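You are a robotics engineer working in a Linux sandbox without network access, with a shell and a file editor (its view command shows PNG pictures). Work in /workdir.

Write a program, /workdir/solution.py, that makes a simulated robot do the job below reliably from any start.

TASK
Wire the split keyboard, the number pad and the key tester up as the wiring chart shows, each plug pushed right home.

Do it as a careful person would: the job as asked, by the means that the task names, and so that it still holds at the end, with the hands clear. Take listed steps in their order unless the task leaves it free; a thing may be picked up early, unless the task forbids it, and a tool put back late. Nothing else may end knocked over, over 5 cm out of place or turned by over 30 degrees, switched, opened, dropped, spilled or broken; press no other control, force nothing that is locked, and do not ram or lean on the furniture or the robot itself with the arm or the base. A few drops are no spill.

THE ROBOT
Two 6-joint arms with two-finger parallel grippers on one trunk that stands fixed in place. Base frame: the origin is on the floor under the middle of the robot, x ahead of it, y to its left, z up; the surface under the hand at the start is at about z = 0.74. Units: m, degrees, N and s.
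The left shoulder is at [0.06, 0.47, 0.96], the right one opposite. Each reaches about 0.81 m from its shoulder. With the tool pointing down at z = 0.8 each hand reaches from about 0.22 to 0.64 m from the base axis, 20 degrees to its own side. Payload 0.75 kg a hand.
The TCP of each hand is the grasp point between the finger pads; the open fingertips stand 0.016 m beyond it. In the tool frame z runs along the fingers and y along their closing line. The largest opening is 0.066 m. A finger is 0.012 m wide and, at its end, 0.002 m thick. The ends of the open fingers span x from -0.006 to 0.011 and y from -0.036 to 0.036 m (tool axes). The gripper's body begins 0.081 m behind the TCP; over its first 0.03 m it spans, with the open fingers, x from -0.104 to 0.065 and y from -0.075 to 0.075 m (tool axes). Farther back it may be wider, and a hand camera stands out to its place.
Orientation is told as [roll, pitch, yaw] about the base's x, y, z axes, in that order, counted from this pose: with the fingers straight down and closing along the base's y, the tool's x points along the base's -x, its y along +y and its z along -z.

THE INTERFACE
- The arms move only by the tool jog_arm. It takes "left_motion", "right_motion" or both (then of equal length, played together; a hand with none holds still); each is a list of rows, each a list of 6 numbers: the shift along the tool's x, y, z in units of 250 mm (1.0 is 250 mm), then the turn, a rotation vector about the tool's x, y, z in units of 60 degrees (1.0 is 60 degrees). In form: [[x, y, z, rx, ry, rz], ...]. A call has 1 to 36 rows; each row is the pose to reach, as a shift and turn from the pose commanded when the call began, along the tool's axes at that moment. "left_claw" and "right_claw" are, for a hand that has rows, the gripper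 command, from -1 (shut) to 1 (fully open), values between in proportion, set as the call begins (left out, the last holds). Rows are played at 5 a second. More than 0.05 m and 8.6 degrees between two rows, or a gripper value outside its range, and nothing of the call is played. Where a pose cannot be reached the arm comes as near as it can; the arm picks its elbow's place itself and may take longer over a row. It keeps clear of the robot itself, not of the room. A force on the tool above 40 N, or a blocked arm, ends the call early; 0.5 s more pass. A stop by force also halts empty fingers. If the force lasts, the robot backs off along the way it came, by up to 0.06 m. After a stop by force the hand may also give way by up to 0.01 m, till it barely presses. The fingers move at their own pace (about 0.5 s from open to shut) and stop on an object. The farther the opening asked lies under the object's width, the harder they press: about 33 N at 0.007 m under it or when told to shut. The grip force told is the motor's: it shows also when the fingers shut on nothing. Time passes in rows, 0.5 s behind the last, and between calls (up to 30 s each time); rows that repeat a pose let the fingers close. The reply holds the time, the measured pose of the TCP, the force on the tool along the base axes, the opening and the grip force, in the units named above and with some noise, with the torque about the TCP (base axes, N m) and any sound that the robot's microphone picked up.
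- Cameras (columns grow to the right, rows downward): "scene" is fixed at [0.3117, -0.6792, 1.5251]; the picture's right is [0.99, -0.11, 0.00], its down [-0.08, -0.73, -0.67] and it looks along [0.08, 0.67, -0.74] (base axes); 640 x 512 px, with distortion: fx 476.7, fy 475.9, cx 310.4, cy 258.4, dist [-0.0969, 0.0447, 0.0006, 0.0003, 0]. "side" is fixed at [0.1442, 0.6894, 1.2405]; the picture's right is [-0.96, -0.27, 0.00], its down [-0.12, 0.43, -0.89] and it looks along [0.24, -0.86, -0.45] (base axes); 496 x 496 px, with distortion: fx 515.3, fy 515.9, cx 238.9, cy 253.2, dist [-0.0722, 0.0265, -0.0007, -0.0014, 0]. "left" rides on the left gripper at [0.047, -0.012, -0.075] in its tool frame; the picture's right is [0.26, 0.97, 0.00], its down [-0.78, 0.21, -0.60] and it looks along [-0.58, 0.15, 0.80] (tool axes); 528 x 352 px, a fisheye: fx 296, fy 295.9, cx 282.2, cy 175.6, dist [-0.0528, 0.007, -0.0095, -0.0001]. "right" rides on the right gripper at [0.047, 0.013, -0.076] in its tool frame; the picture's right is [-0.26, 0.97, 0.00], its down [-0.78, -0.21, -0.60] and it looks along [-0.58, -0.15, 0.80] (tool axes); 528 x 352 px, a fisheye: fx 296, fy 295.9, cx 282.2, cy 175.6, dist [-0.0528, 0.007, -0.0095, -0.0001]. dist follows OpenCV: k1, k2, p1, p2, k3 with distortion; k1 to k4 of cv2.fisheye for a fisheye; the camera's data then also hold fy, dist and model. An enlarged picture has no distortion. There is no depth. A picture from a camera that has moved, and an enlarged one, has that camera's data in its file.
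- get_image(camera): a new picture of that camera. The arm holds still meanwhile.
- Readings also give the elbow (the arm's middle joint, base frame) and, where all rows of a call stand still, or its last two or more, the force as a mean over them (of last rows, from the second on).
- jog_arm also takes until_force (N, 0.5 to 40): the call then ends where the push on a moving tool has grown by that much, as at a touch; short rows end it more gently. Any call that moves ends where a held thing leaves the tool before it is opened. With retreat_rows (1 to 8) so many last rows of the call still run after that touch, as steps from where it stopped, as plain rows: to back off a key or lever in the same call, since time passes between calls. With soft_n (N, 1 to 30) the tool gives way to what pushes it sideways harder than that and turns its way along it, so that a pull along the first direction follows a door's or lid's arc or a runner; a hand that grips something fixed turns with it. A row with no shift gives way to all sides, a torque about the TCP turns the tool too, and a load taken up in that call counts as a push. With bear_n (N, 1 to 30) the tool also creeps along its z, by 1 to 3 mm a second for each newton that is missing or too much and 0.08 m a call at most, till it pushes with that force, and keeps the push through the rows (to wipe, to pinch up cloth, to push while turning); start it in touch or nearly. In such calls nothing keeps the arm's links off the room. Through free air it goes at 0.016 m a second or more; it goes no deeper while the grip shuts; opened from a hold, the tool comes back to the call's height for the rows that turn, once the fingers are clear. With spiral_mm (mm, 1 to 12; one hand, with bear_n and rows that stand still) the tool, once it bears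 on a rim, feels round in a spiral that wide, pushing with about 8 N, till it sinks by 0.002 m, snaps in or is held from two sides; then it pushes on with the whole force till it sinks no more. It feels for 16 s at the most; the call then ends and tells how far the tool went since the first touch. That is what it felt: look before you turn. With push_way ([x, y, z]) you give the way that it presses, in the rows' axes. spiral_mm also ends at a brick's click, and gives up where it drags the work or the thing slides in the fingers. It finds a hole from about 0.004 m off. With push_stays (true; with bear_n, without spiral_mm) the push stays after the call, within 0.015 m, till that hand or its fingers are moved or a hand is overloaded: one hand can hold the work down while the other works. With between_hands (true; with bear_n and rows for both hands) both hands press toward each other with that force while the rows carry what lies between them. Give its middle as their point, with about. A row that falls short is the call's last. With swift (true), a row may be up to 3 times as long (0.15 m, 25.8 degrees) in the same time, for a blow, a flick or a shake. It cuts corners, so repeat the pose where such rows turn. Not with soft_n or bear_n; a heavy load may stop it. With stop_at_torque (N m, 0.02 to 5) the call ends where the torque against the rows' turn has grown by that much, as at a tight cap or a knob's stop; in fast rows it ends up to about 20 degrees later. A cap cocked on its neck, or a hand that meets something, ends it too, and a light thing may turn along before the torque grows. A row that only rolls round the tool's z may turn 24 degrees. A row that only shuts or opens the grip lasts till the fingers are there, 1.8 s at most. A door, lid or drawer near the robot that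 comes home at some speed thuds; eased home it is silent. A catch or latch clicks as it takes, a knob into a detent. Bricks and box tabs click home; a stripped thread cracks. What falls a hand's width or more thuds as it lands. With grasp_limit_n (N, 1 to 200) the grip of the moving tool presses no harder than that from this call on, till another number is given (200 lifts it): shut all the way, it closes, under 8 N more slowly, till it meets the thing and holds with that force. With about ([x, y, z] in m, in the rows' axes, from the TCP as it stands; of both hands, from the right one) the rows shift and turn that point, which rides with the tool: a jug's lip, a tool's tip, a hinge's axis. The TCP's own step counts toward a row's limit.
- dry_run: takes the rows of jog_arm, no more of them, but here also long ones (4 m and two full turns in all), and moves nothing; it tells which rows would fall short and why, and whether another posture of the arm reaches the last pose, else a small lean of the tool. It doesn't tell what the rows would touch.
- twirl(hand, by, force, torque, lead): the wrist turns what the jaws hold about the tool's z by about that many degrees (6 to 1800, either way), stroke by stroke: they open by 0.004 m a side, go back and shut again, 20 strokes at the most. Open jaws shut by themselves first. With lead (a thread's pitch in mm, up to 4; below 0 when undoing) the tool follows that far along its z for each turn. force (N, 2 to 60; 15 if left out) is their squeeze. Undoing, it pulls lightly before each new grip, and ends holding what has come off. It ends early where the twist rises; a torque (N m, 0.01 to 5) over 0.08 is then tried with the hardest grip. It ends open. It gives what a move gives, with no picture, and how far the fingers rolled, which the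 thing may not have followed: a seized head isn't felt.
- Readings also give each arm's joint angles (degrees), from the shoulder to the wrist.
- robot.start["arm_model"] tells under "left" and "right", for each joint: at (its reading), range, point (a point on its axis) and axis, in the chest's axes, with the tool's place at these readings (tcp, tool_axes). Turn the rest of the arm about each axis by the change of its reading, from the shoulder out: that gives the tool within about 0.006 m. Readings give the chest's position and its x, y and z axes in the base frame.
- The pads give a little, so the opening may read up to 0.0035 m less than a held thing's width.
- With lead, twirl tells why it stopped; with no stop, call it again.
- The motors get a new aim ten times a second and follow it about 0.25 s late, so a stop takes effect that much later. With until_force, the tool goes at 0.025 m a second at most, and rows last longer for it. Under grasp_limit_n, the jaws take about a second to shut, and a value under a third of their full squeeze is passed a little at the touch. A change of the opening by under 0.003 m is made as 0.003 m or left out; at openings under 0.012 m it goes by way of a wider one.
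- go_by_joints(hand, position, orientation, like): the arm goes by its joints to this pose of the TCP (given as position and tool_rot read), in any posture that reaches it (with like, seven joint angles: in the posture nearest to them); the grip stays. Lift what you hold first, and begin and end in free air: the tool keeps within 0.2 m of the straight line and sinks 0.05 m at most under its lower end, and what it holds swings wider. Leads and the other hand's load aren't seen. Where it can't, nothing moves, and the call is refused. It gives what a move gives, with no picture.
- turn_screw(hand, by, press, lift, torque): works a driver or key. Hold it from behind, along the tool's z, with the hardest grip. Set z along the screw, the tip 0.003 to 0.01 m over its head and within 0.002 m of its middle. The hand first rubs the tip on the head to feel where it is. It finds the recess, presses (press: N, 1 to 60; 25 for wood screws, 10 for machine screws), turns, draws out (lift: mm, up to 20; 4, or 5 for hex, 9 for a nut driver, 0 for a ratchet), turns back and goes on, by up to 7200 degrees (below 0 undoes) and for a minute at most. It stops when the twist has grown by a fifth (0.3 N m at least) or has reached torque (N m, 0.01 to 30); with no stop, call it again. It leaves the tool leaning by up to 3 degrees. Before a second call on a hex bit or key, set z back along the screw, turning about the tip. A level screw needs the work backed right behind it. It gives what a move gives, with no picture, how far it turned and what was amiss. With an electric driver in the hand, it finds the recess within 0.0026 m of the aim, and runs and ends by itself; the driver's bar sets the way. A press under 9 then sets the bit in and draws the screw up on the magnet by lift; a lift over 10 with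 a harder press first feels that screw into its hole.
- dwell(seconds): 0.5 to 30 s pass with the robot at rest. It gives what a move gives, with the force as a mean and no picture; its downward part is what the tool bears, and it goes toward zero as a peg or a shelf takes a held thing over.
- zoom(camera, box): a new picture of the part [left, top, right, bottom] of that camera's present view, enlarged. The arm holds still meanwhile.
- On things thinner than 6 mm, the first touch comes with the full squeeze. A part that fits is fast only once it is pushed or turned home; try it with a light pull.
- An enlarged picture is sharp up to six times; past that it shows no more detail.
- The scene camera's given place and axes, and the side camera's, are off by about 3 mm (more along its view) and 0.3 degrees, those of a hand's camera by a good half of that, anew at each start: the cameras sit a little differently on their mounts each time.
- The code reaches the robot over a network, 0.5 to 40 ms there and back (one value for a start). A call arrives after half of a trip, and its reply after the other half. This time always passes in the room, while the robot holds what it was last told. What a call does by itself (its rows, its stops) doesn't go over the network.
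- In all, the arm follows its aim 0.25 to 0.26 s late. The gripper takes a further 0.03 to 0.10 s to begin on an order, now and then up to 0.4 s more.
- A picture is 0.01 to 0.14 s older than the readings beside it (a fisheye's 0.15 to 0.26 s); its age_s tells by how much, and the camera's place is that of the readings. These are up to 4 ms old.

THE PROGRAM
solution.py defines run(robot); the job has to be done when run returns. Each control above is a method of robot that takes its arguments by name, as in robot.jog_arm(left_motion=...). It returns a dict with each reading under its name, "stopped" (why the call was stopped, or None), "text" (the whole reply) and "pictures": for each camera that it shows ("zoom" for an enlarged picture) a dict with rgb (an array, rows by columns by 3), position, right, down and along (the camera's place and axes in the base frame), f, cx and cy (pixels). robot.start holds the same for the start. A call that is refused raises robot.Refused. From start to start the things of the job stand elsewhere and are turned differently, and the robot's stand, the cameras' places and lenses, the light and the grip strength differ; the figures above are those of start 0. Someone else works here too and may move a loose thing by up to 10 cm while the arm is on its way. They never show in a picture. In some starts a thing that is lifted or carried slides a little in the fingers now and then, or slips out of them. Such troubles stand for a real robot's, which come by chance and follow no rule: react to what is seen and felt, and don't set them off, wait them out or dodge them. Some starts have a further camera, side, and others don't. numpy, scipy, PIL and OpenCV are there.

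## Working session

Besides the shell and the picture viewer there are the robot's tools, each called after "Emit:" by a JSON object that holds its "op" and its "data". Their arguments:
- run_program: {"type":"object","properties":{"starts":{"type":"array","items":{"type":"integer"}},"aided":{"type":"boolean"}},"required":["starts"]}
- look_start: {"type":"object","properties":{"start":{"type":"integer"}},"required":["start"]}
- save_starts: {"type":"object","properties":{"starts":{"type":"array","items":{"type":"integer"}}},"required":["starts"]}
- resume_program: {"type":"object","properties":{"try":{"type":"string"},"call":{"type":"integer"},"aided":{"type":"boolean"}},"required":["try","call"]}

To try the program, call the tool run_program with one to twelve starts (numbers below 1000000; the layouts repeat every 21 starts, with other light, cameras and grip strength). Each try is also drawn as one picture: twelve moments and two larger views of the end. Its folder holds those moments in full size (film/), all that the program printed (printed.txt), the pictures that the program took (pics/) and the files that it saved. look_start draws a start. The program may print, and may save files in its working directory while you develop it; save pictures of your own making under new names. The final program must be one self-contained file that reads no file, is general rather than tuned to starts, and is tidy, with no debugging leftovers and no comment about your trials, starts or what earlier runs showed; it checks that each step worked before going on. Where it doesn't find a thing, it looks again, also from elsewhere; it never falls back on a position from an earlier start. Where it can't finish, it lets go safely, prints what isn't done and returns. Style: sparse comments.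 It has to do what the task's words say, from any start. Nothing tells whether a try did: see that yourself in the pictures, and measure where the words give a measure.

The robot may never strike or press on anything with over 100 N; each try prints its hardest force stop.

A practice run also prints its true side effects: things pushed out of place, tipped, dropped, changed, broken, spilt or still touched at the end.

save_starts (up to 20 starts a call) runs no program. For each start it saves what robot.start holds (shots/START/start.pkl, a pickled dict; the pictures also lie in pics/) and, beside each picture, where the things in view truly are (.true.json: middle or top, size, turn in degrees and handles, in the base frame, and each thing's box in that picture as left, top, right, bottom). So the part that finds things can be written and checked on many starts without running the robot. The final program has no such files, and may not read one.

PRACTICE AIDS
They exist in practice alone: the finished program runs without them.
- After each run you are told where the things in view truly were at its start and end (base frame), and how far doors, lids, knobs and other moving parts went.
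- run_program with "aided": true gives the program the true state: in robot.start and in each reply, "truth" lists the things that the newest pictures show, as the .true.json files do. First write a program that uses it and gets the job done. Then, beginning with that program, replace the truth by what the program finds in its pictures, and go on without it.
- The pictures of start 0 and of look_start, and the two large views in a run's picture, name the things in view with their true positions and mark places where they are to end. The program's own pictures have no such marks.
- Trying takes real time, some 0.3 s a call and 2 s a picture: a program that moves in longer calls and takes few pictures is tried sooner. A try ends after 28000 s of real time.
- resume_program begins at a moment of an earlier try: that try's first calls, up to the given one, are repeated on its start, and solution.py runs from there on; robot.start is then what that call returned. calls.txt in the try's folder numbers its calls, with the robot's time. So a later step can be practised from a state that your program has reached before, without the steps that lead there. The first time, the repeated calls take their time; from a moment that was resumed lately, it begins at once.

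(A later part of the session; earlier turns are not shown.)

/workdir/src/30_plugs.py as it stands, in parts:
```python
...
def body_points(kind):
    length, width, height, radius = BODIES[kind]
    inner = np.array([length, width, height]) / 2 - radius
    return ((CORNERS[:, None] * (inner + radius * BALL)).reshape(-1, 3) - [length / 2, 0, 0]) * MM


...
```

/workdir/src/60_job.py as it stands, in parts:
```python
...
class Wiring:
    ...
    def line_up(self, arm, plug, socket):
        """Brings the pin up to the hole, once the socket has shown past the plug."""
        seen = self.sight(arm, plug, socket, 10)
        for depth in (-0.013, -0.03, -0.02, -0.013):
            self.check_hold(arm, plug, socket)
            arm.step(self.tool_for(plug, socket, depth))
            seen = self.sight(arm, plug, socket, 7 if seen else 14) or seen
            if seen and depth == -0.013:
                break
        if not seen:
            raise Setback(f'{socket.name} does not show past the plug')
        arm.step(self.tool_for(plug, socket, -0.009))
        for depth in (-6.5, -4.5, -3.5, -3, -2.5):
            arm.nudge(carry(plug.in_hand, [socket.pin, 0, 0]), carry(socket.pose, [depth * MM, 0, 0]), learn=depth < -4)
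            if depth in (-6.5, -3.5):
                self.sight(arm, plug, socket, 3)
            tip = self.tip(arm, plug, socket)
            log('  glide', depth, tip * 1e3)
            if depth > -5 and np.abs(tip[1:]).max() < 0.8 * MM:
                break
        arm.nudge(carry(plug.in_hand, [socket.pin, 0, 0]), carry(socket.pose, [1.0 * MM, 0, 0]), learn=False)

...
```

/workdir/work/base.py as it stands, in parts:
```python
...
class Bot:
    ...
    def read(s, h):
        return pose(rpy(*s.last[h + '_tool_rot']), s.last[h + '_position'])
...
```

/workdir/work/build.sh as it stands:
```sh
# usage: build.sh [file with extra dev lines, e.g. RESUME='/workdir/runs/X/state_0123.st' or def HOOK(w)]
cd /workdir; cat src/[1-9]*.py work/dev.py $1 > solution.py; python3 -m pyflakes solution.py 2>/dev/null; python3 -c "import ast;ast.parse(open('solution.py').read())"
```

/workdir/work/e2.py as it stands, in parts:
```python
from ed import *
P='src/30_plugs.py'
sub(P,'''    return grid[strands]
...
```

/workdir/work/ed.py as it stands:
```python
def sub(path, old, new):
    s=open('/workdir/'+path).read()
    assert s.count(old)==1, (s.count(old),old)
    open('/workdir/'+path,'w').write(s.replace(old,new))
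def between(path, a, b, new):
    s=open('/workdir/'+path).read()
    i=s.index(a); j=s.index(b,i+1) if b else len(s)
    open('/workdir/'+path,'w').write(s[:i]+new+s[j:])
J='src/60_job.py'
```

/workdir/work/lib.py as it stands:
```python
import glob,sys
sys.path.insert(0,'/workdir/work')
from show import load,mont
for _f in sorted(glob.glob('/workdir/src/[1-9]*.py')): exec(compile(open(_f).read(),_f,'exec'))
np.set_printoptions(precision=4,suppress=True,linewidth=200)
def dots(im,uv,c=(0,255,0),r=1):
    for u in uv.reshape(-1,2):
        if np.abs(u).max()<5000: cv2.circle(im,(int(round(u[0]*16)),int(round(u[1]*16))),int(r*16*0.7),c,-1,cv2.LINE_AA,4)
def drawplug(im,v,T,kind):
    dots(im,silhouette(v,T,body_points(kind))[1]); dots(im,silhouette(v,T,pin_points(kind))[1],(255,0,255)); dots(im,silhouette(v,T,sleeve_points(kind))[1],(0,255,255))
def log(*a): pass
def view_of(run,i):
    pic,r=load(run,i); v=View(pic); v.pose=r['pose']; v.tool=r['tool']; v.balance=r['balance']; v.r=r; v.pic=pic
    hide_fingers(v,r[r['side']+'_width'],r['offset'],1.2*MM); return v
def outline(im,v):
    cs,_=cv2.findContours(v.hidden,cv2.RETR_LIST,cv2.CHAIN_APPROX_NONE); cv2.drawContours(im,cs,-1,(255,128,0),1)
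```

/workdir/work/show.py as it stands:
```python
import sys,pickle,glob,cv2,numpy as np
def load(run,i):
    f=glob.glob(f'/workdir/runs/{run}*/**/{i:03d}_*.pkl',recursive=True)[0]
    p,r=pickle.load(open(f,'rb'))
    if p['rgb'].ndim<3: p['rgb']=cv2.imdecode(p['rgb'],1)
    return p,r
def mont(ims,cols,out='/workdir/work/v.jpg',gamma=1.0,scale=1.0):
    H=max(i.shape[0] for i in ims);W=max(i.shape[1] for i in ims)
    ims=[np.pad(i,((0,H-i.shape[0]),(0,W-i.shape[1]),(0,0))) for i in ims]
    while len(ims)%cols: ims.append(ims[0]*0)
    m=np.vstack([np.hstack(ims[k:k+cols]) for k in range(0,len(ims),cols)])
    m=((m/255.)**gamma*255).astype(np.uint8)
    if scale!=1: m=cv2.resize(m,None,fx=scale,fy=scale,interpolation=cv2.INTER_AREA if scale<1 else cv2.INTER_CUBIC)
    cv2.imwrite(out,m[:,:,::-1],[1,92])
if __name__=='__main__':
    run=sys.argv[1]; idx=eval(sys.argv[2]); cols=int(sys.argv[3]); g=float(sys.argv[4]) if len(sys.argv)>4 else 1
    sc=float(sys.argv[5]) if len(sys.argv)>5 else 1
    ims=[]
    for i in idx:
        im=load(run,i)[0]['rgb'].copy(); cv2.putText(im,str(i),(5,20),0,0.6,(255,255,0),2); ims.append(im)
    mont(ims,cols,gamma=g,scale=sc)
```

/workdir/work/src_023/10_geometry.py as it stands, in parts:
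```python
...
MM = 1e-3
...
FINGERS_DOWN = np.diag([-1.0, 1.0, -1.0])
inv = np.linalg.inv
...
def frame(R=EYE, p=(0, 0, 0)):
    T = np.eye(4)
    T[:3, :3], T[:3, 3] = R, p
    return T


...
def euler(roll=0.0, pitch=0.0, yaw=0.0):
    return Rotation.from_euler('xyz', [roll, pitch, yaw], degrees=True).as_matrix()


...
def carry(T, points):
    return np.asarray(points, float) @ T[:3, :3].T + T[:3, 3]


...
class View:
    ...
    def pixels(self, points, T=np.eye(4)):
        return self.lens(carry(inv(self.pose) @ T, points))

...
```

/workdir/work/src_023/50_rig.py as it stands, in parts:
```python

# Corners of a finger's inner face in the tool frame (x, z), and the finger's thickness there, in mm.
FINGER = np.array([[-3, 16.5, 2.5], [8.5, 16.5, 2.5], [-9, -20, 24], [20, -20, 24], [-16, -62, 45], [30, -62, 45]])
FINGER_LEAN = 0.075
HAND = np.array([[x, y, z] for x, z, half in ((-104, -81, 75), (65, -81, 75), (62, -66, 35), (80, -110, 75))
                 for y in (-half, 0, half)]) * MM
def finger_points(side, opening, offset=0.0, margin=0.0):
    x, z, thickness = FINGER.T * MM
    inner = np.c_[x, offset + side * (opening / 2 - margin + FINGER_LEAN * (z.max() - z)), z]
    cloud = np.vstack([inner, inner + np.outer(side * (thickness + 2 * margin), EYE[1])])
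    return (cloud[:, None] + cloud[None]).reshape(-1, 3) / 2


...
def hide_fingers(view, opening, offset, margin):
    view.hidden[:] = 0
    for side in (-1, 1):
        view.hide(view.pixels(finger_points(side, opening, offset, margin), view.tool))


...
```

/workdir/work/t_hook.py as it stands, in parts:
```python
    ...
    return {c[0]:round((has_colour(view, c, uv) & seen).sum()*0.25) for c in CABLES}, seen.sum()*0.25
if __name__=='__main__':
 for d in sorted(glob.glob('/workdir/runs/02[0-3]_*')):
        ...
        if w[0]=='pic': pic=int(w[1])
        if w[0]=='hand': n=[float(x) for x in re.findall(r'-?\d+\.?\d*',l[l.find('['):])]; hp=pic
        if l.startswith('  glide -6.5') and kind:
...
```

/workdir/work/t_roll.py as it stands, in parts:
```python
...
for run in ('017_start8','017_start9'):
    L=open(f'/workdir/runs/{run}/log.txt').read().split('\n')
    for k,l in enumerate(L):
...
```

```bash
cd /workdir; grep -n "" runs/024_start33/log.txt | awk -F: '/pic 115 /{f=1} /pic 120 /{f=0} /pic 134 /{f=1} /pic 154 /{f=0} f' | cut -c1-180 | grep -v "pic " | head -60; python3 work/show.py 024_start33 "[118,119,135,139,140,141,142,143,149,150,151,170]" 4 0.6 0.6
```

```text
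478:  plug green jack [333.8 -237.8 737.7] [7.6 2.9 35.5] 1.76 0.99
479:  plug green jack [390.2 -321.8 739.6] [0.7 3.2 34.3] 1.74 0.98
480:  order [] main half LINK 0.4 second half LINK 0.4
481:JOB main half LINK [333.8 -237.8 737.7] [7.6 2.9 35.5] 2.69 right -4 0.7 0
483:    cand jack [496.4 -132.5 753.4] [-0.4 0.4 0.2] 0.84 1.00 0.96 1.00
484:  sockets jack [496.7 -132.2  753.6] 0.2 [0.8 1.4 0. ] -4.0
486:  plug green jack [338.9 -236.1 741.5] [2.2 1.1 34.9] 1.76 0.99
488:  plug green jack [339.7 -236. 742.6] [0.3 1. 35.1] 1.77 0.93
489:  high right [5.9 1.9 4.5] [4.9 3.7 0. ]
490:  strands 112 0.0 0 [0.3 1. 35.1]
491:  down [1.5 1.1 1.2] [-2.8 -1.3 3.5]
492:  lower [1.6 1.1 1.1] [-2.1 -1.2 8.7]
493:  grip 9.0 30.3
495:  hand [-11. -1.1 14.2] [-0.2 2.1 0.8] 0.88
496:SETBACK the green plug sits badly in the fingers
497:  lay [375.8 -142.1 745. ] 0.0
498:ROUND 7 call 455
549:  plug green jack [387.9 -114.8 740.2] [1.4 2.2 33. ] 1.71 0.98
550:  order [] main half LINK 2.0
551:JOB main half LINK [387.9 -114.8 740.2] [1.4 2.2 33. ] 2.65 right -16 0.2 0
553:    cand jack [496.6 -131.3 753.3] [0. -0.2 0.4] 0.86 1.00 0.97 1.00
554:  sockets jack [496.4 -131.3  753.1] 0.4 [0.6 1.7 0. ] -4.0
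556:  plug green jack [389.3 -111.3 736.3] [5.4 -3.5 33.1] 1.71 0.82
558:  plug green jack [387.3 -115. 742.1] [1.5 0.6 34.2] 1.80 0.90
559:  high right [-0.5 -0.4 1.6] [2.6 3.1 0. ]
560:  strands 84 0.0 0 [1.5 0.6 34.2]
561:  down [0.7 0.7 2.5] [-4.8 -4.8 5.9]
562:  grip 9.0 29.8
564:  hand [-8.1 -1.4 18.4] [-0.3 14. -0.4] 0.78
566:  hand [-8.1 -1.5 18.4] [-0.3 13.9 -0.2] 0.91
567:  sock [0.5 -10.2 -7.1] 0.47 0.46 [46.5 34.3] TIP [-22.2 9. 5.5] [-0.1 -0.1 -0.2]
569:  hand [-8.1 -1.4 18.4] [-0.2 13.8 -0.1] 0.91
570:  sock [-0.1 -7. -6.6] 0.46 0.41 [50.4 30.7] TIP [-13.8 5.8 5.2] [-0.1 -0.1 -0.1]
572:  hand [-8.2 -1.4 18.5] [-0.2 13.9 -0. ] 0.91
574:  hand [-8.1 -1.4 18.3] [-0.2 13.8 0. ] 0.91
575:  sock [0.3 -9.2 -7.1] 0.45 0.44 [44.5 33.8] TIP [-20.1 7.5 6.4] [0.2 0.4 -0.1]
577:  hand [-8.1 -1.4 18.3] [-0.1 13.9 0. ] 0.91
578:  sock [0. -1. 0.5] 0.62 0.00 [67.2 22. ] TIP [-12.8 1.1 -0.3] [-0. 0.1 0.3]
579:SETBACK main half LINK does not show past the plug
580:  lay [450.4 -151.6 745. ] 0.0
581:ROUND 9 call 533
583:  plug green jack [448.3 -149.5 739.9] [4.4 3.8 0. ] 1.77 0.97
584:  order [] main half LINK 4.0
585:JOB main half LINK [448.3 -149.5 739.9] [4.4 3.8 0. ] 2.71 right -12 0.0 0
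587:    cand jack [496.5 -131.5 753.5] [0. 0.2 0.4] 0.85 1.00 0.97 1.00
588:  sockets jack [496.7 -131.5  753.6] 0.4 [0.6 1.6 0. ] -4.0
590:  plug green jack [449.5 -148.6 740.6] [0.8 1. -0.1] 1.73 0.92
592:  plug green jack [449.3 -149.2 742.3] [0.3 0.7 0.2] 1.80 0.85
593:  high right [1. 0.2 1.7] [3.3 3.3 0. ]
594:  strands 122 0.0 0 [0.3 0.7 0.2]
595:  down [-0. 0.3 2.3] [-5.2 -4.5 5.4]
596:  grip 9.0 30.0
598:  hand [-10.1 -1.4 17.7] [-0.2 10.8 -0. ] 0.79
600:  hand [-10.1 -1.4 17.7] [-0.1 10.9 -0. ] 0.92
601:  sock [0.1 -9.7 -7.5] 0.47 0.50 [47.9 37. ] TIP [-23.3 10.1 6.4] [0.4 -0.1 -0. ]
603:  hand [-10. -1.4 17.7] [-0.1 11. -0. ] 0.89
605:  hand [-10.1 -1.4 17.8] [-0.2 10.7 0. ] 0.92
607:  hand [-10.1 -1.4 17.7] [-0.2 10.9 0. ] 0.89
608:  sock [-0.2 -12. -7.2] 0.45 0.42 [48.3 36. ] TIP [-20.3 9.4 7.2] [-0. 0.6 -0.1]
610:  hand [-10.1 -1.4 17.7] [-0. 10.8 0.1] 0.88
```

View /workdir/work/v.jpg

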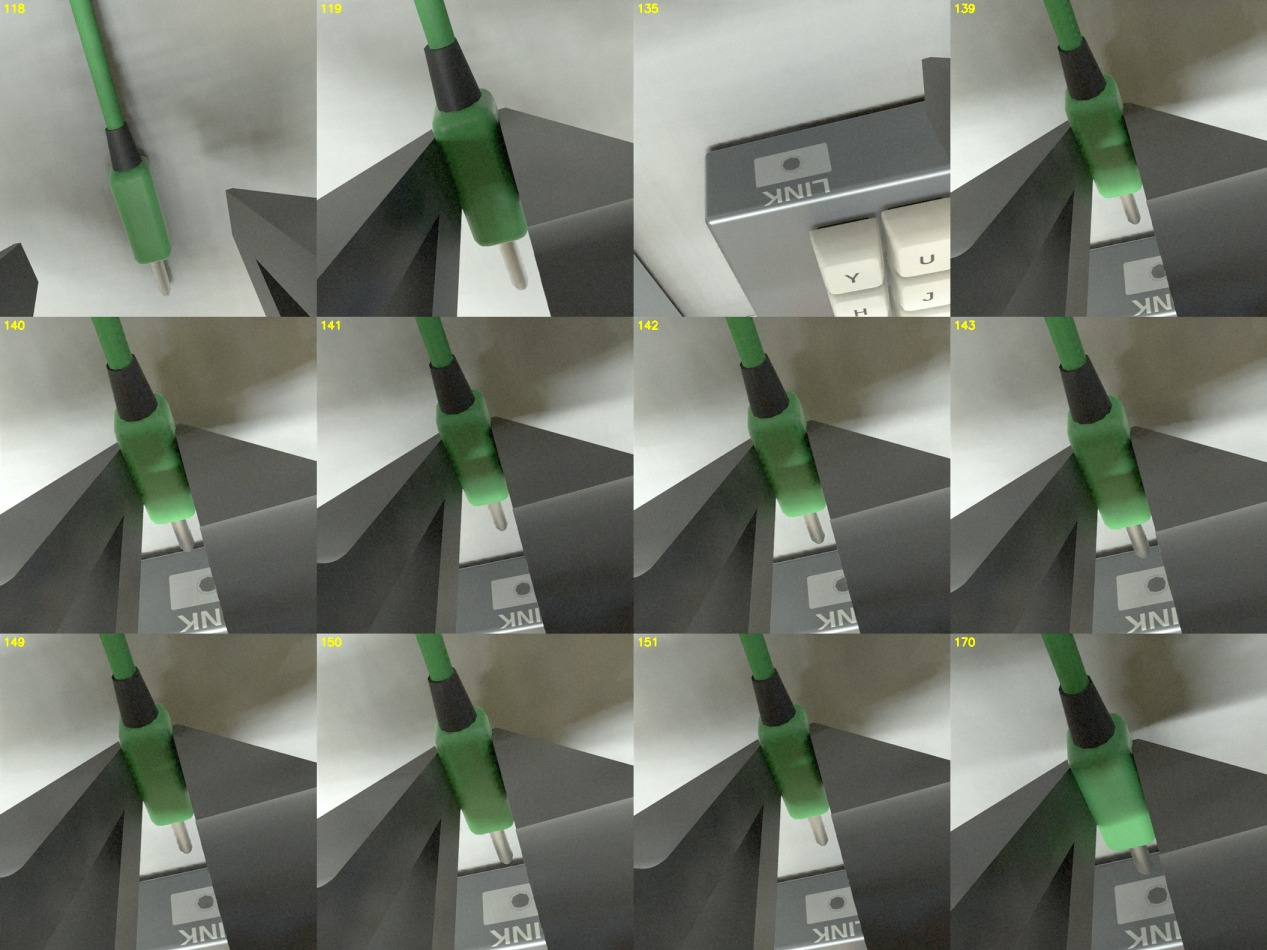

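```bash
cd /workdir/work; cat > t1.py <<'EOF'
from lib import *
import re
ims=[]
def sights(run,pics):
    L=open(f'/workdir/runs/{run}/log.txt').read().split('\n')
    for p in pics:
        i=next(k for k,l in enumerate(L) if l.startswith(f'pic {p} '))
        l=L[i+1]; n=[float(x) for x in re.findall(r'-?\d+\.?\d*',l[l.find('['):])]
        v=view_of(run,p); H=frame(FINGERS_DOWN@euler(*n[3:6]),np.array(n[:3])*MM); P=v.tool@H
        yield p,v,P,H
if __name__=='__main__':
  for run,pics in (('024_start33',[140,143,150,170,125]),('024_start32',[122])):
    for p,v,P,H in sights(run,pics):
        hide_fingers(v,v.r[v.r['side']+'_width'],H[1,3],0.4*MM)
        im=(255*(v.rgb/255)**0.6).astype(np.uint8).copy(); outline(im,v); drawplug(im,v,P,'jack'); ims.append(im)
        print(p,v.r[v.r['side']+'_width'],H[:3,3])
  cv2.imwrite('v.jpg',np.vstack([np.hstack(ims[:3]),np.hstack(ims[3:6])])[...,::-1])
EOF
python3 t1.py
```

```text
140 0.009 [-0.0081 -0.0014  0.0184]
143 0.009 [-0.0081 -0.0014  0.0183]
150 0.009 [-0.01   -0.0014  0.0177]
170 0.009 [-0.0091 -0.0014  0.0208]
125 0.009 [-0.0087 -0.0013  0.0183]
122 0.009 [-0.0095  0.0009  0.0182]
```

View /workdir/work/v.jpg

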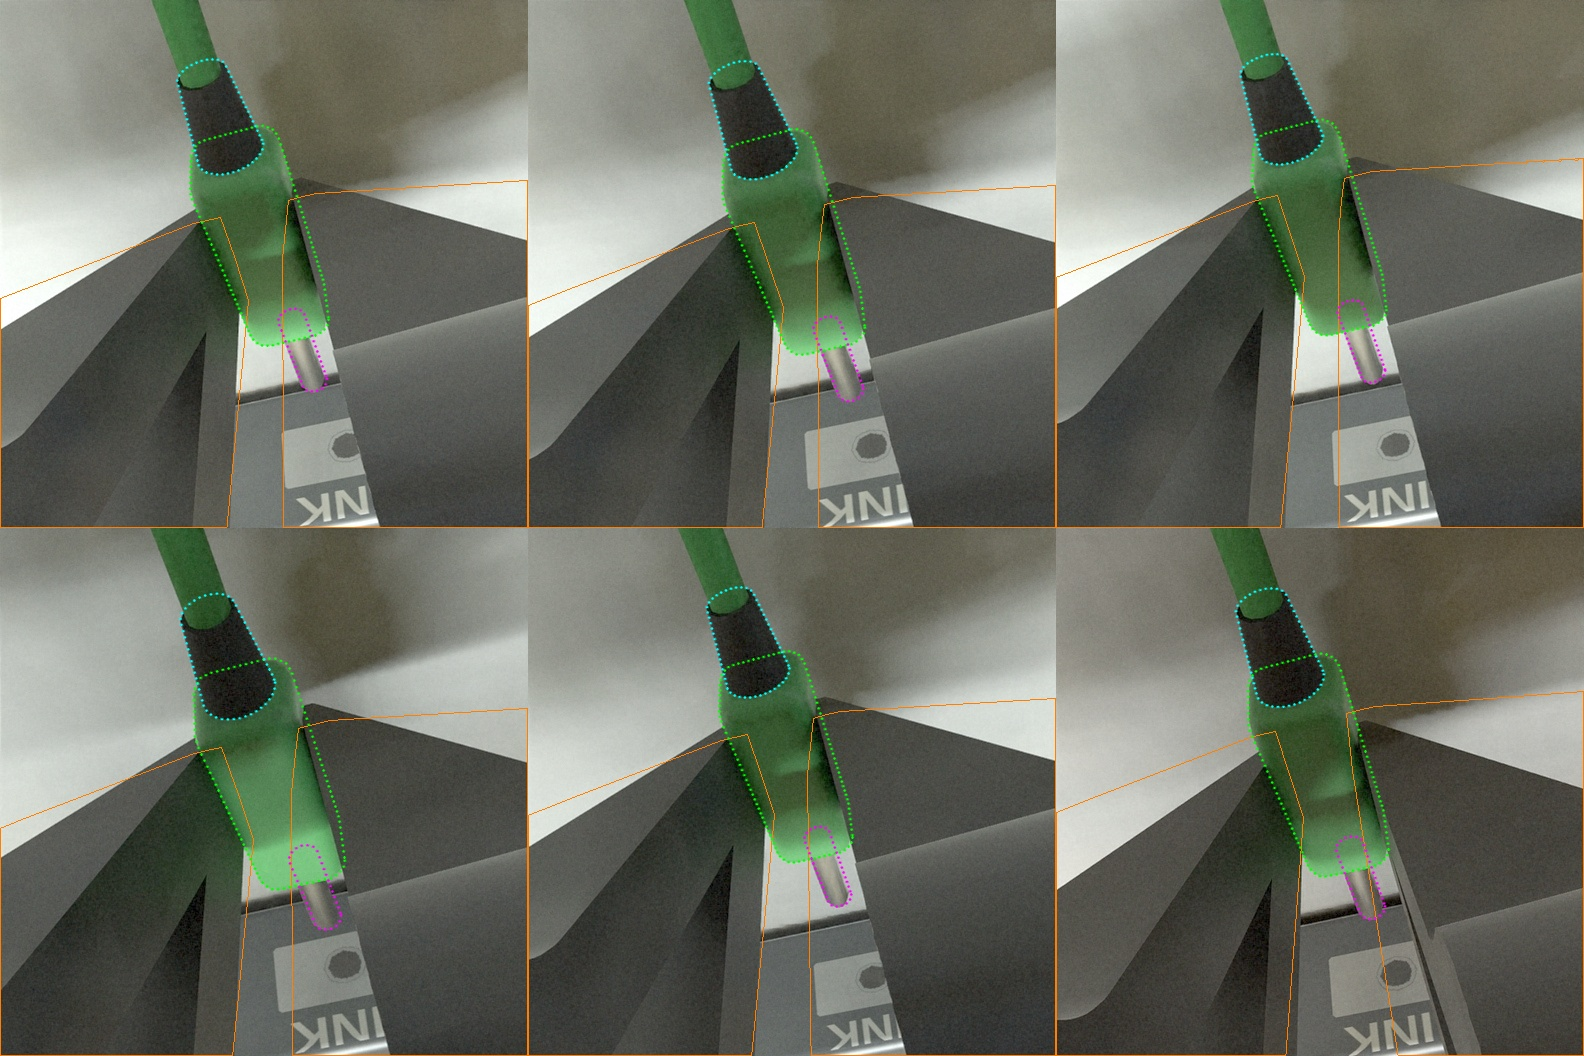

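```bash
cd /workdir/work; cat > t_fing.py <<'EOF'
from lib import *
import re,pickle,os
from scipy.optimize import least_squares
if not os.path.exists('fing.pk'):
  D=[]
  for d in sorted(glob.glob('/workdir/runs/02[0-4]_*')):
    run=d.split('/')[-1]; L=open(d+'/log.txt').read().split('\n'); cnt=0
    for i,l in enumerate(L):
        if l.startswith('  grip'): cnt=0
        if l.startswith('  hand') and float(l.split()[-1])>0.8:
            cnt+=1
            if cnt>2: continue
            p=int(L[i-1].split()[1]); n=[float(x) for x in re.findall(r'-?\d+\.?\d*',l[l.find('['):])]
            v=view_of(run,p); H=frame(FINGERS_DOWN@euler(*n[3:6]),np.array(n[:3])*MM); P=v.tool@H
            g=cv2.GaussianBlur(v.rgb.min(2),(0,0),1)
            y0=int(v.pixels(body_points('usb_a'),P)[:,1].max())+8
            if y0>500: continue
            top=np.percentile(g[y0:],99.5)
            if top<90: continue
            pts=[]
            for y in range(y0,524,8):
                xs=np.nonzero(g[y]>0.6*top)[0]
                if len(xs)>15 and xs[0]>5 and xs[-1]<522 and g[y,xs[0]-5]<0.35*top and g[y,xs[-1]+5]<0.35*top and xs[-1]-xs[0]<330: pts.append((y,xs[0],xs[-1]))
            if len(pts)>2:
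                cam=inv(v.tool)@v.pose
                D.append((run,p,v.r['side'],v.r[v.r['side']+'_width'],H[1,3],cam,v.f,v.centre,np.array(pts,float),v.scale(P)))
  pickle.dump(D,open('fing.pk','wb'))
D=pickle.load(open('fing.pk','rb')); print(len(D))
def resid(par,detail=False):
    out=[];det=[]
    for run,p,side,w,off,cam,f,c,pts,scale in D:
        for s in (-1,1):
            x,z,_=FINGER.T*MM
            lean=np.array([0,0,par[0],par[1],par[2],par[3]])*MM
            inner=np.c_[x,off*np.array([1,1,par[5],par[5],par[5],par[5]])+s*(w/2+par[4]*MM+lean),z]
            inner=(inner[:,None]*np.linspace(0,1,5)[:,None,None,None]+inner[None]*np.linspace(1,0,5)[:,None,None,None]).reshape(-1,3)
            q=carry(inv(cam),inner); q=q[q[:,2]>0.004]; uv=q[:,:2]/q[:,2:]*f+c
            h=uv[cv2.convexHull(uv.astype(np.float32),returnPoints=False)[:,0]]; h2=np.roll(h,-1,0)
            r=[]
            for y,xl,xr in pts[[0,-1]]:
                t=(y-h[:,1])/(h2[:,1]-h[:,1]+1e-9); ok=(t>=0)&(t<=1); xs=(h[:,0]+t*(h2[:,0]-h[:,0]))[ok]
                r.append(0 if not len(xs) else ((xs.max()-xl) if s<0 else (xr-xs.min()))/scale)
            out+=r; det.append((run,p,side,s*(1 if side=='right' else -1),w,off,*r))
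    return det if detail else np.array(out)
p0=np.array([2.74,2.74,5.9,5.9,0,1])
def rep(p):
    det=resid(p,True); print(np.round(p,2))
    for near in (1,-1):
        for side in ('left','right'):
            r=np.array([d[-1] for d in det if d[3]==near and d[2]==side]); print(' near' if near>0 else ' far',side,np.percentile(r,[1,10,50,90,99]).round(1))
rep(p0)
o=least_squares(resid,p0,loss='soft_l1',f_scale=0.3,diff_step=None,x_scale=1,max_nfev=15); rep(o.x)
EOF
time python3 t_fing.py
```

```text
261
[2.74 2.74 5.9  5.9  0.   1.  ]
 near left [-11.5  -6.3   0.4   3.3   5.5]
 near right [-5.3  0.3  3.4 10.1 11.9]
 far left [-14.8 -12.3  -4.2   0.1   0.6]
 far right [-13.8 -12.9  -9.8  -0.    0.8]
[ 2.18  7.08 11.54  8.78  0.22  0.98]
 near left [-11.1  -7.2   0.5   1.2   1.5]
 near right [-6.   0.2  0.9  1.6  2. ]
 far left [-14.9 -12.   -3.9   0.1   0.7]
 far right [-13.8 -12.6  -9.4   0.    0.9]
real	0m22.577s
user	0m21.936s
sys	0m0.464s
```

```bash
cd /workdir/work; rm fing.pk; sed -i 's/if cnt>2: continue/if cnt>1: continue/; s/y0=int(v.pixels(body_points(.usb_a.),P)\[:,1\].max())+8/y0=int(v.pixels(body_points("jack"),P)[:,1].max())+8/' t_fing.py; python3 - <<'EOF'
s=open('/workdir/work/t_fing.py').read()
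s=s.replace("o=least_squares(resid,p0,loss='soft_l1',f_scale=0.3,diff_step=None,x_scale=1,max_nfev=15); rep(o.x)","""o=least_squares(lambda p:np.r_[resid(p),0.3*(p-p0)],p0,loss='cauchy',f_scale=0.3,max_nfev=25); rep(o.x)
for q in ([2.74,2.74,7.5,7.5,0,1],[2.74,2.74,9,9,0,1],[2.74,2.74,5.9,9,0,1],[2.74,2.74,9,5.9,0,1],[2.74,2.74,11,11,0,1]): rep(np.array(q))""")
open('/workdir/work/t_fing.py','w').write(s)
EOF
time python3 t_fing.py
```

```text
153
[2.74 2.74 5.9  5.9  0.   1.  ]
 near left [-10.1   0.    0.6   3.9   6.2]
 near right [-6.5  0.1  2.5  8.5 12. ]
 far left [-14.   -3.7  -0.9   0.3   0.7]
 far right [-13.2 -12.5  -1.5   0.2   1. ]
[ 3.83  4.02  7.87  8.68 -0.24  0.75]
 near left [-10.4  -0.4   0.    0.4   0.8]
 near right [-7.2 -1.   0.1  0.4  0.5]
 far left [-14.5  -4.3  -1.1   0.1   0.6]
 far right [-13.9 -12.8  -1.8   0.1   0.7]
[2.74 2.74 7.5  7.5  0.   1.  ]
 near left [-10.2   0.    0.5   1.1   2.5]
 near right [-6.9 -0.   0.8  3.9  6. ]
 far left [-14.2  -3.7  -0.9   0.3   0.7]
 far right [-13.3 -12.5  -1.5   0.2   1. ]
[2.74 2.74 9.   9.   0.   1.  ]
 near left [-10.3   0.    0.5   1.1   1.8]
 near right [-6.9 -0.1  0.7  1.5  1.8]
 far left [-14.3  -3.7  -0.9   0.3   0.7]
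 far right [-13.5 -12.5  -1.5   0.2   1. ]
[2.74 2.74 5.9  9.   0.   1.  ]
 near left [-10.1   0.    0.6   1.7   2.5]
 near right [-6.8  0.1  1.1  2.6  3.6]
 far left [-14.   -3.7  -0.9   0.3   0.7]
 far right [-13.2 -12.5  -1.5   0.2   1. ]
[2.74 2.74 9.   5.9  0.   1.  ]
 near left [-10.3   0.    0.6   3.9   6.2]
 near right [-6.5  0.1  2.5  8.5 12. ]
 far left [-14.3  -3.7  -0.9   0.3   0.7]
 far right [-13.5 -12.5  -1.5   0.2   1. ]
[ 2.74  2.74 11.   11.    0.    1.  ]
 near left [-10.4   0.    0.5   1.1   1.8]
 near right [-6.9 -0.1  0.7  1.5  1.7]
 far left [-14.5  -3.7  -0.9   0.3   0.7]
 far right [-13.8 -12.5  -1.5   0.2   1. ]
real	0m13.037s
user	0m13.014s
sys	0m0.212s
```

```bash
cd /workdir/work; cat > e.py <<'EOF'
from ed import *
P='src/30_plugs.py'
sub(P,'''# Corners of a finger's inner face in the tool frame (x, z), and the finger's thickness there, in mm.
FINGER = np.array([[-3, 16.5, 2.5], [8.5, 16.5, 2.5], [-9, -20, 24], [20, -20, 24], [-16, -62, 45], [30, -62, 45]])
FINGER_LEAN = 0.075
''','''# Corners of a finger's inner face in the tool frame (x, z), its thickness there and how far it leans out, in mm.
FINGER = np.array([[-3, 16.5, 2.5, 0], [8.5, 16.5, 2.5, 0], [-9, -20, 24, 3.3], [20, -20, 24, 3.3],
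                   [-16, -62, 42, 9], [30, -62, 42, 9]])
''')
sub(P,"x, z, thickness = FINGER.T * MM","x, z, thickness, lean = FINGER.T * MM")
sub(P,"FINGER_LEAN * (z.max() - z))","lean)")
sub(J,"        if not seen:\n            raise","        if not seen and socket.tries < 2:\n            raise")
EOF
python3 e.py; python3 t1.py; cd ..; grep -n "" runs/024_start27/log.txt | awk -F: '/pic 42 /{f=1} /pic 50 /{f=0} f' | cut -c1-180 | grep -v "pic " | head -20; grep -n "" runs/024_start34/log.txt | awk -F: '/pic 118 /{f=1} /pic 124 /{f=0} f' | cut -c1-180 | grep -v "pic " | head -20
```

```text
140 0.009 [-0.0081 -0.0014  0.0184]
143 0.009 [-0.0081 -0.0014  0.0183]
150 0.009 [-0.01   -0.0014  0.0177]
170 0.009 [-0.0091 -0.0014  0.0208]
125 0.009 [-0.0087 -0.0013  0.0183]
122 0.009 [-0.0095  0.0009  0.0182]
210:  plug green jack [443.2 -337.6 740. ] [4.1 4. -7.2] 1.68 0.98
211:  order [] power pack OUT 3.7 key tester POWER 3.7 key tester USB 1 4.2 number pad USB 3.6 main half USB 3.7 main half LINK 3.7 second half LINK 5.3
212:JOB number pad USB [472.7 72.6 739.3] [3.3 2.1 -8.7] 2.62 left -24 0.0 0
214:    cand usb_c [549.3 36.8 752.7] [0.5 0.2 -1.6] 0.90 1.00 0.96 1.00
215:  sockets usb_c [549.5  36.4 752.8] -1.6 [1.5 0.1 0. ] 4.3
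217:  plug yellow usb_c [472.6 74.2 742.5] [0.2 1.1 -7.4] 1.80 0.89
219:  plug yellow usb_c [474.4 74.7 742.6] [0. 0.8 -7.6] 1.80 0.87
220:  high left [1.6 1.9 3. ] [7.5 14.7 0. ]
221:  strands 189 0.0 0 [0. 0.8 -7.6]
222:  down [0.4 -0.8 -0.1] [-2.1 0.7 0. ]
223:  grip 11.8 32.9
225:  hand [-8.2 -0.2 20.3] [-0.5 15.3 -0.2] 0.99
226:SETBACK the yellow plug sits badly in the fingers
227:  lay [426. -6.1 744.1] 0.0
228:ROUND 2 call 216
230:  plug red barrel [476.2 332.6 741.2] [-0.6 1.9 -8.8] 1.78 0.89
232:  plug red barrel [456.1 236.5 739.7] [4.2 3.3 -8.2] 1.79 0.98
234:  plug blue usb_a [476.2 22.8 738.4] [3.6 2.6 -28. ] 1.79 0.77
235:  plug blue usb_a [380.6 -140.3 742.2] [-0.4 2.8 -31. ] 1.63 0.53
236:  plug blue usb_c [472.2 22.7 745.9] [-1.5 3.9 -28.1] 1.79 0.68
458:  plug blue usb_c [482. -119.7 739.4] [2.7 1.8 -39.6] 1.74 0.90
459:  plug green jack [364.1 -223.8 740.6] [-3.4 2.7 -62.5] 1.78 0.94
460:  plug green jack [438.8 -101.8 738.7] [3.8 2. -60.9] 1.73 0.83
461:  order [('blue', 'yellow')] main half USB 3.5 main half LINK 2.7 second half LINK 2.7
462:JOB main half LINK [438.8 -101.8 738.7] [3.8 2. -60.9] 2.52 right -16 0.0 0
464:    cand jack [545.6 -86.3 755. ] [0.1 0. 0.4] 0.87 1.00 0.97 1.00
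465:  sockets jack [545.7 -86.4 755.1] 0.4 [-0.7 2. -0. ] 0.5
467:  plug green jack [436.9 -100.2 740. ] [-1.3 2.8 -61.4] 1.77 0.88
469:  plug green jack [437.2 -101.3 741.8] [-0.6 2. -60.7] 1.80 0.91
470:  high right [-1.7 0.5 3.1] [-1.2 0.4 0. ]
471:  strands 745 12.0 15 [-0.6 2. -60.7]
472:  down [0.1 -1.1 2.5] [-3.1 -4.5 2.7]
473:  lower [0.2 -1. 2.5] [-3.2 -3.9 4.9]
474:  grip 9.0 32.4
476:  hand [-2. -0.4 27.6] [0.2 36.3 0.4] 0.28
477:SETBACK the green plug does not sit in the fingers
478:  lay [498.2 -50.4 745. ] 0.0
479:ROUND 6 call 458
481:  plug blue usb_c [448.1 -108. 744.6] [-0. -0.1 -52. ] 1.36 0.72
482:  plug green jack [489.7 -68.4 740.6] [-0.3 3.8 -18.1] 1.72 0.95Traceback (most recent call last):
  File "/workdir/work/e.py", line 3, in <module>
    sub(P,'''# Corners of a finger's inner face in the tool frame (x, z), and the finger's thickness there, in mm.
    ~~~^^^^^^^^^^^^^^^^^^^^^^^^^^^^^^^^^^^^^^^^^^^^^^^^^^^^^^^^^^^^^^^^^^^^^^^^^^^^^^^^^^^^^^^^^^^^^^^^^^^^^^^^^^^
    FINGER = np.array([[-3, 16.5, 2.5], [8.5, 16.5, 2.5], [-9, -20, 24], [20, -20, 24], [-16, -62, 45], [30, -62, 45]])
    ^^^^^^^^^^^^^^^^^^^^^^^^^^^^^^^^^^^^^^^^^^^^^^^^^^^^^^^^^^^^^^^^^^^^^^^^^^^^^^^^^^^^^^^^^^^^^^^^^^^^^^^^^^^^^^^^^^^
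    ...<3 lines>...
                       [-16, -62, 42, 9], [30, -62, 42, 9]])
                       ^^^^^^^^^^^^^^^^^^^^^^^^^^^^^^^^^^^^^
    ''')
    ^^^^
  File "/workdir/work/ed.py", line 3, in sub
    assert s.count(old)==1, (s.count(old),old)
           ^^^^^^^^^^^^^^^
AssertionError: (0, "# Corners of a finger's inner face in the tool frame (x, z), and the finger's thickness there, in mm.\nFINGER = np.array([[-3, 16.5, 2.5], [8.5, 16.5, 2.5], [-9, -20, 24], [20, -20, 24], [-16, -62, 45], [30, -62, 45]])\nFINGER_LEAN = 0.075\n")
```

View /workdir/work/v.jpg

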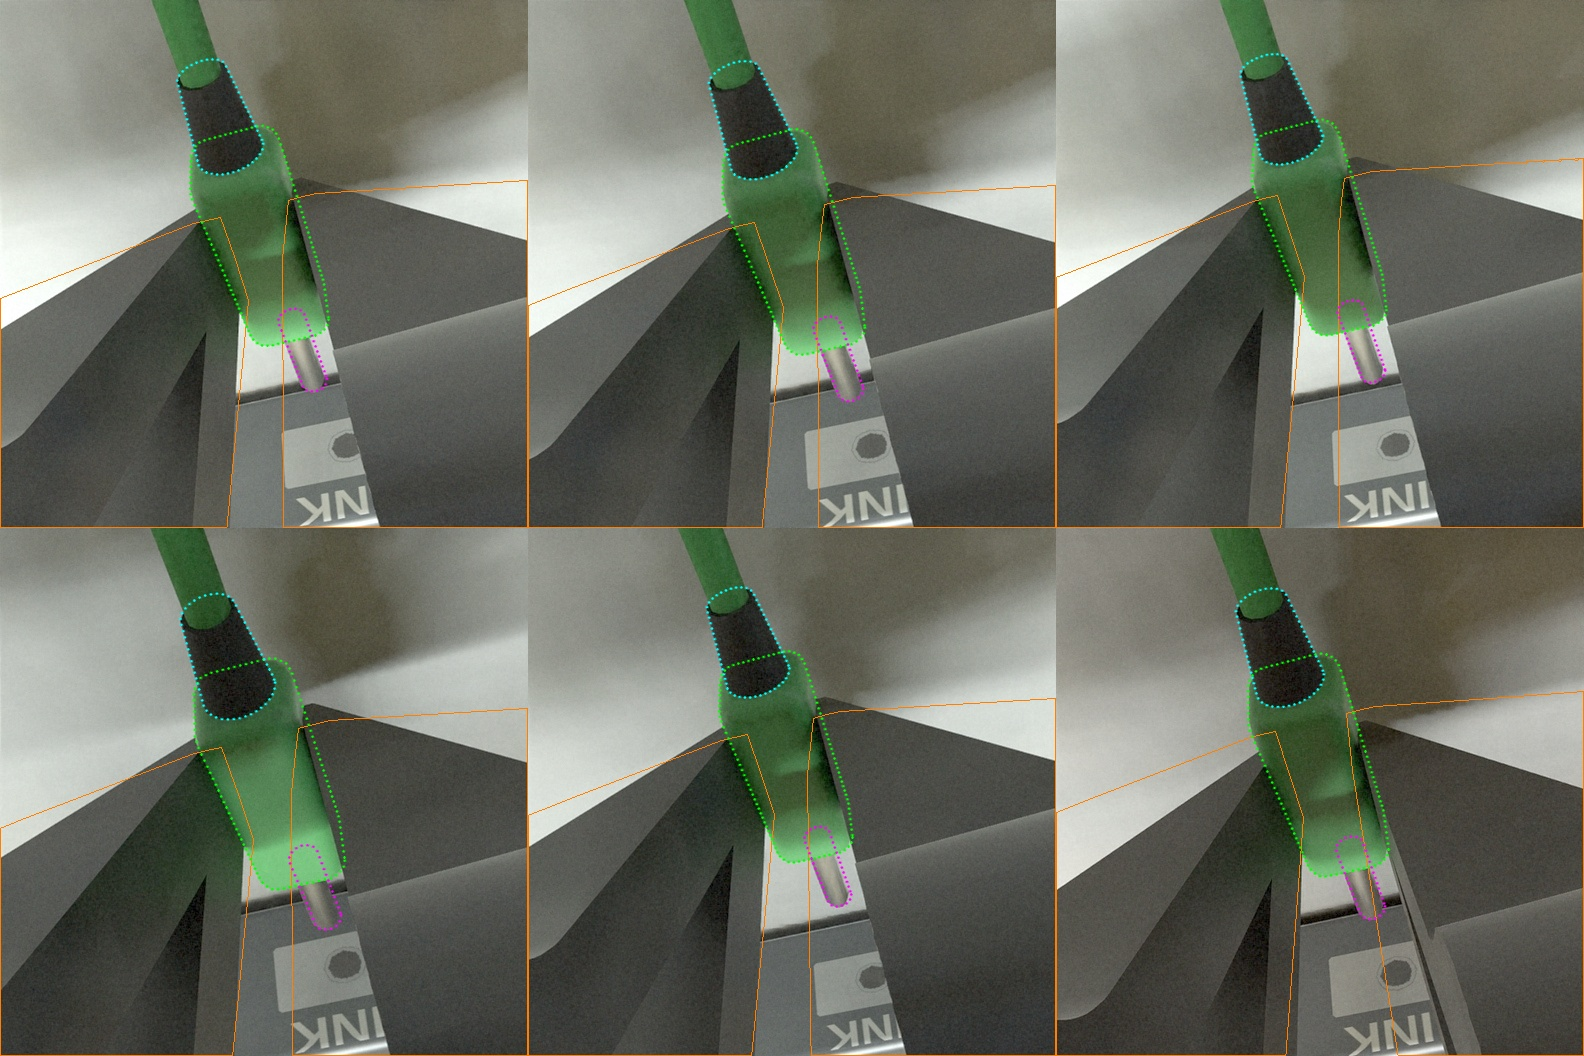

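```bash
cd /workdir/work; sed -i "s#src/30_plugs.py#src/50_rig.py#" e.py; python3 e.py && python3 - <<'EOF'
from t1 import *
ims=[]
for run,pics,kind in (('024_start33',[140,150],'jack'),('024_start32',[122],'jack'),('024_start34',[123],'jack')):
    for p,v,P,H in sights(run,pics):
        hide_fingers(v,v.r[v.r['side']+'_width'],H[1,3],0.4*MM)
        im=(255*(v.rgb/255)**0.6).astype(np.uint8).copy(); outline(im,v); drawplug(im,v,P,kind); ims.append(im)
ims+=[(255*(view_of('024_start34',p).rgb/255)**0.7).astype(np.uint8) for p in (121,122)]
cv2.imwrite('v.jpg',cv2.resize(np.vstack([np.hstack(ims[:3]),np.hstack(ims[3:6])])[...,::-1],None,fx=0.7,fy=0.7,interpolation=cv2.INTER_AREA))
EOF
```

```text
(no output)
```

View /workdir/work/v.jpg

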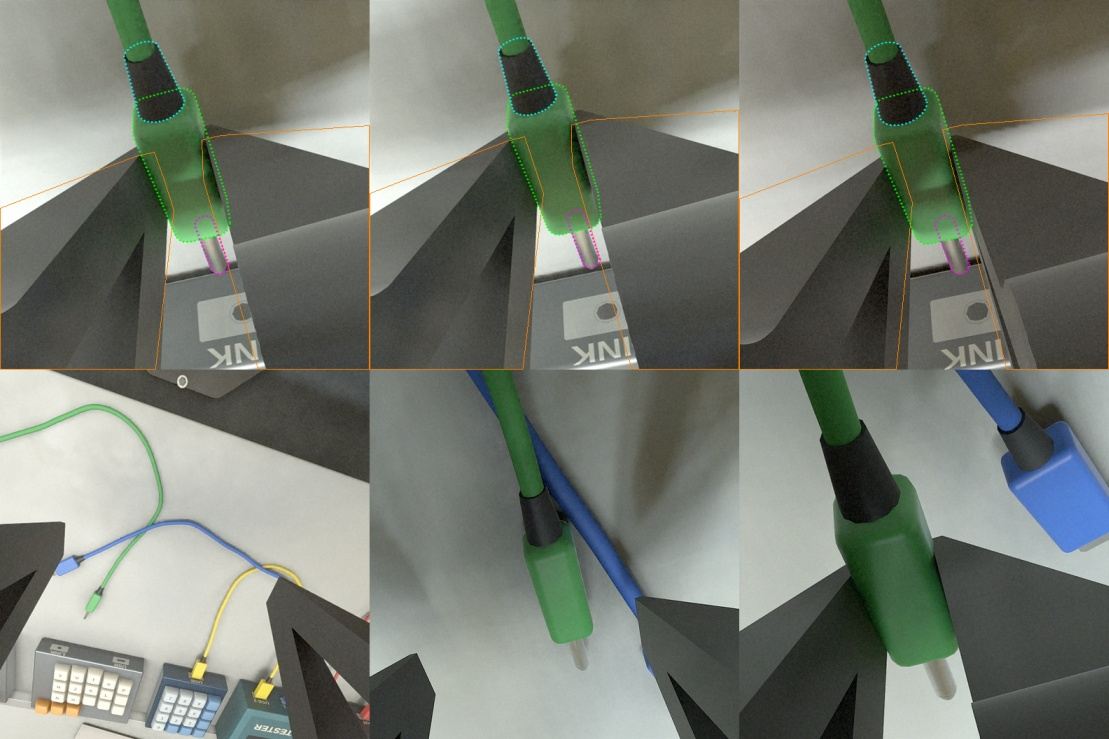

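```bash
cd /workdir; sh work/build.sh; python3 work/show.py 024_start37 "[23,37,51,65,77,118,136,141,143,152]" 5 0.8 0.5; grep "order" runs/024_start37/log.txt | cut -c1-250 | head -4
```

```text
  order [('blue', 'green'), ('yellow', 'red')] power pack OUT 6.6 key tester POWER 17.8 key tester USB 1 14.3 key tester USB 2 6.5 number pad USB 6.5 main half USB 6.7 main half LINK 6.5 second half LINK 6.5
  order [('blue', 'green'), ('yellow', 'red')] power pack OUT 6.2 key tester POWER 10.0 key tester USB 1 10.7 number pad USB 6.1 main half USB 6.2 main half LINK 6.2 second half LINK 6.2
  order [('blue', 'green'), ('yellow', 'red')] power pack OUT 4.3 key tester POWER 8.0 key tester USB 1 7.1 main half USB 4.3 main half LINK 4.3 second half LINK 4.3
  order [('blue', 'green'), ('yellow', 'red')] key tester POWER 3.5 key tester USB 1 6.1 main half USB 3.6 main half LINK 3.6 second half LINK 3.6
```

View /workdir/work/v.jpg

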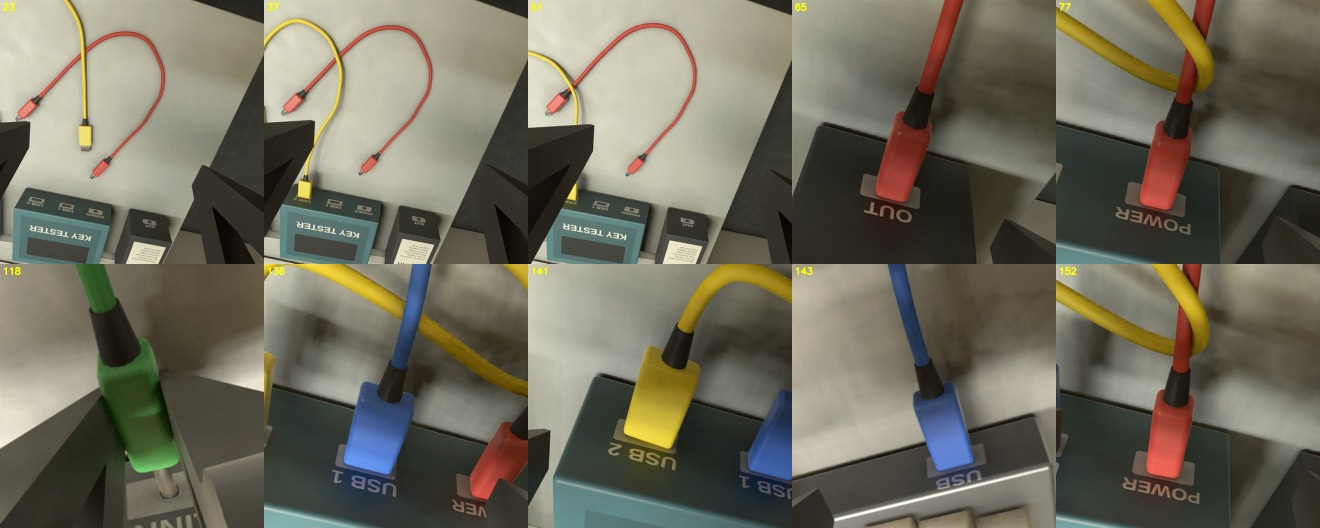

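```bash
cd /workdir; grep -c "snagged\|take_out" solution.py
```

```text
4
```

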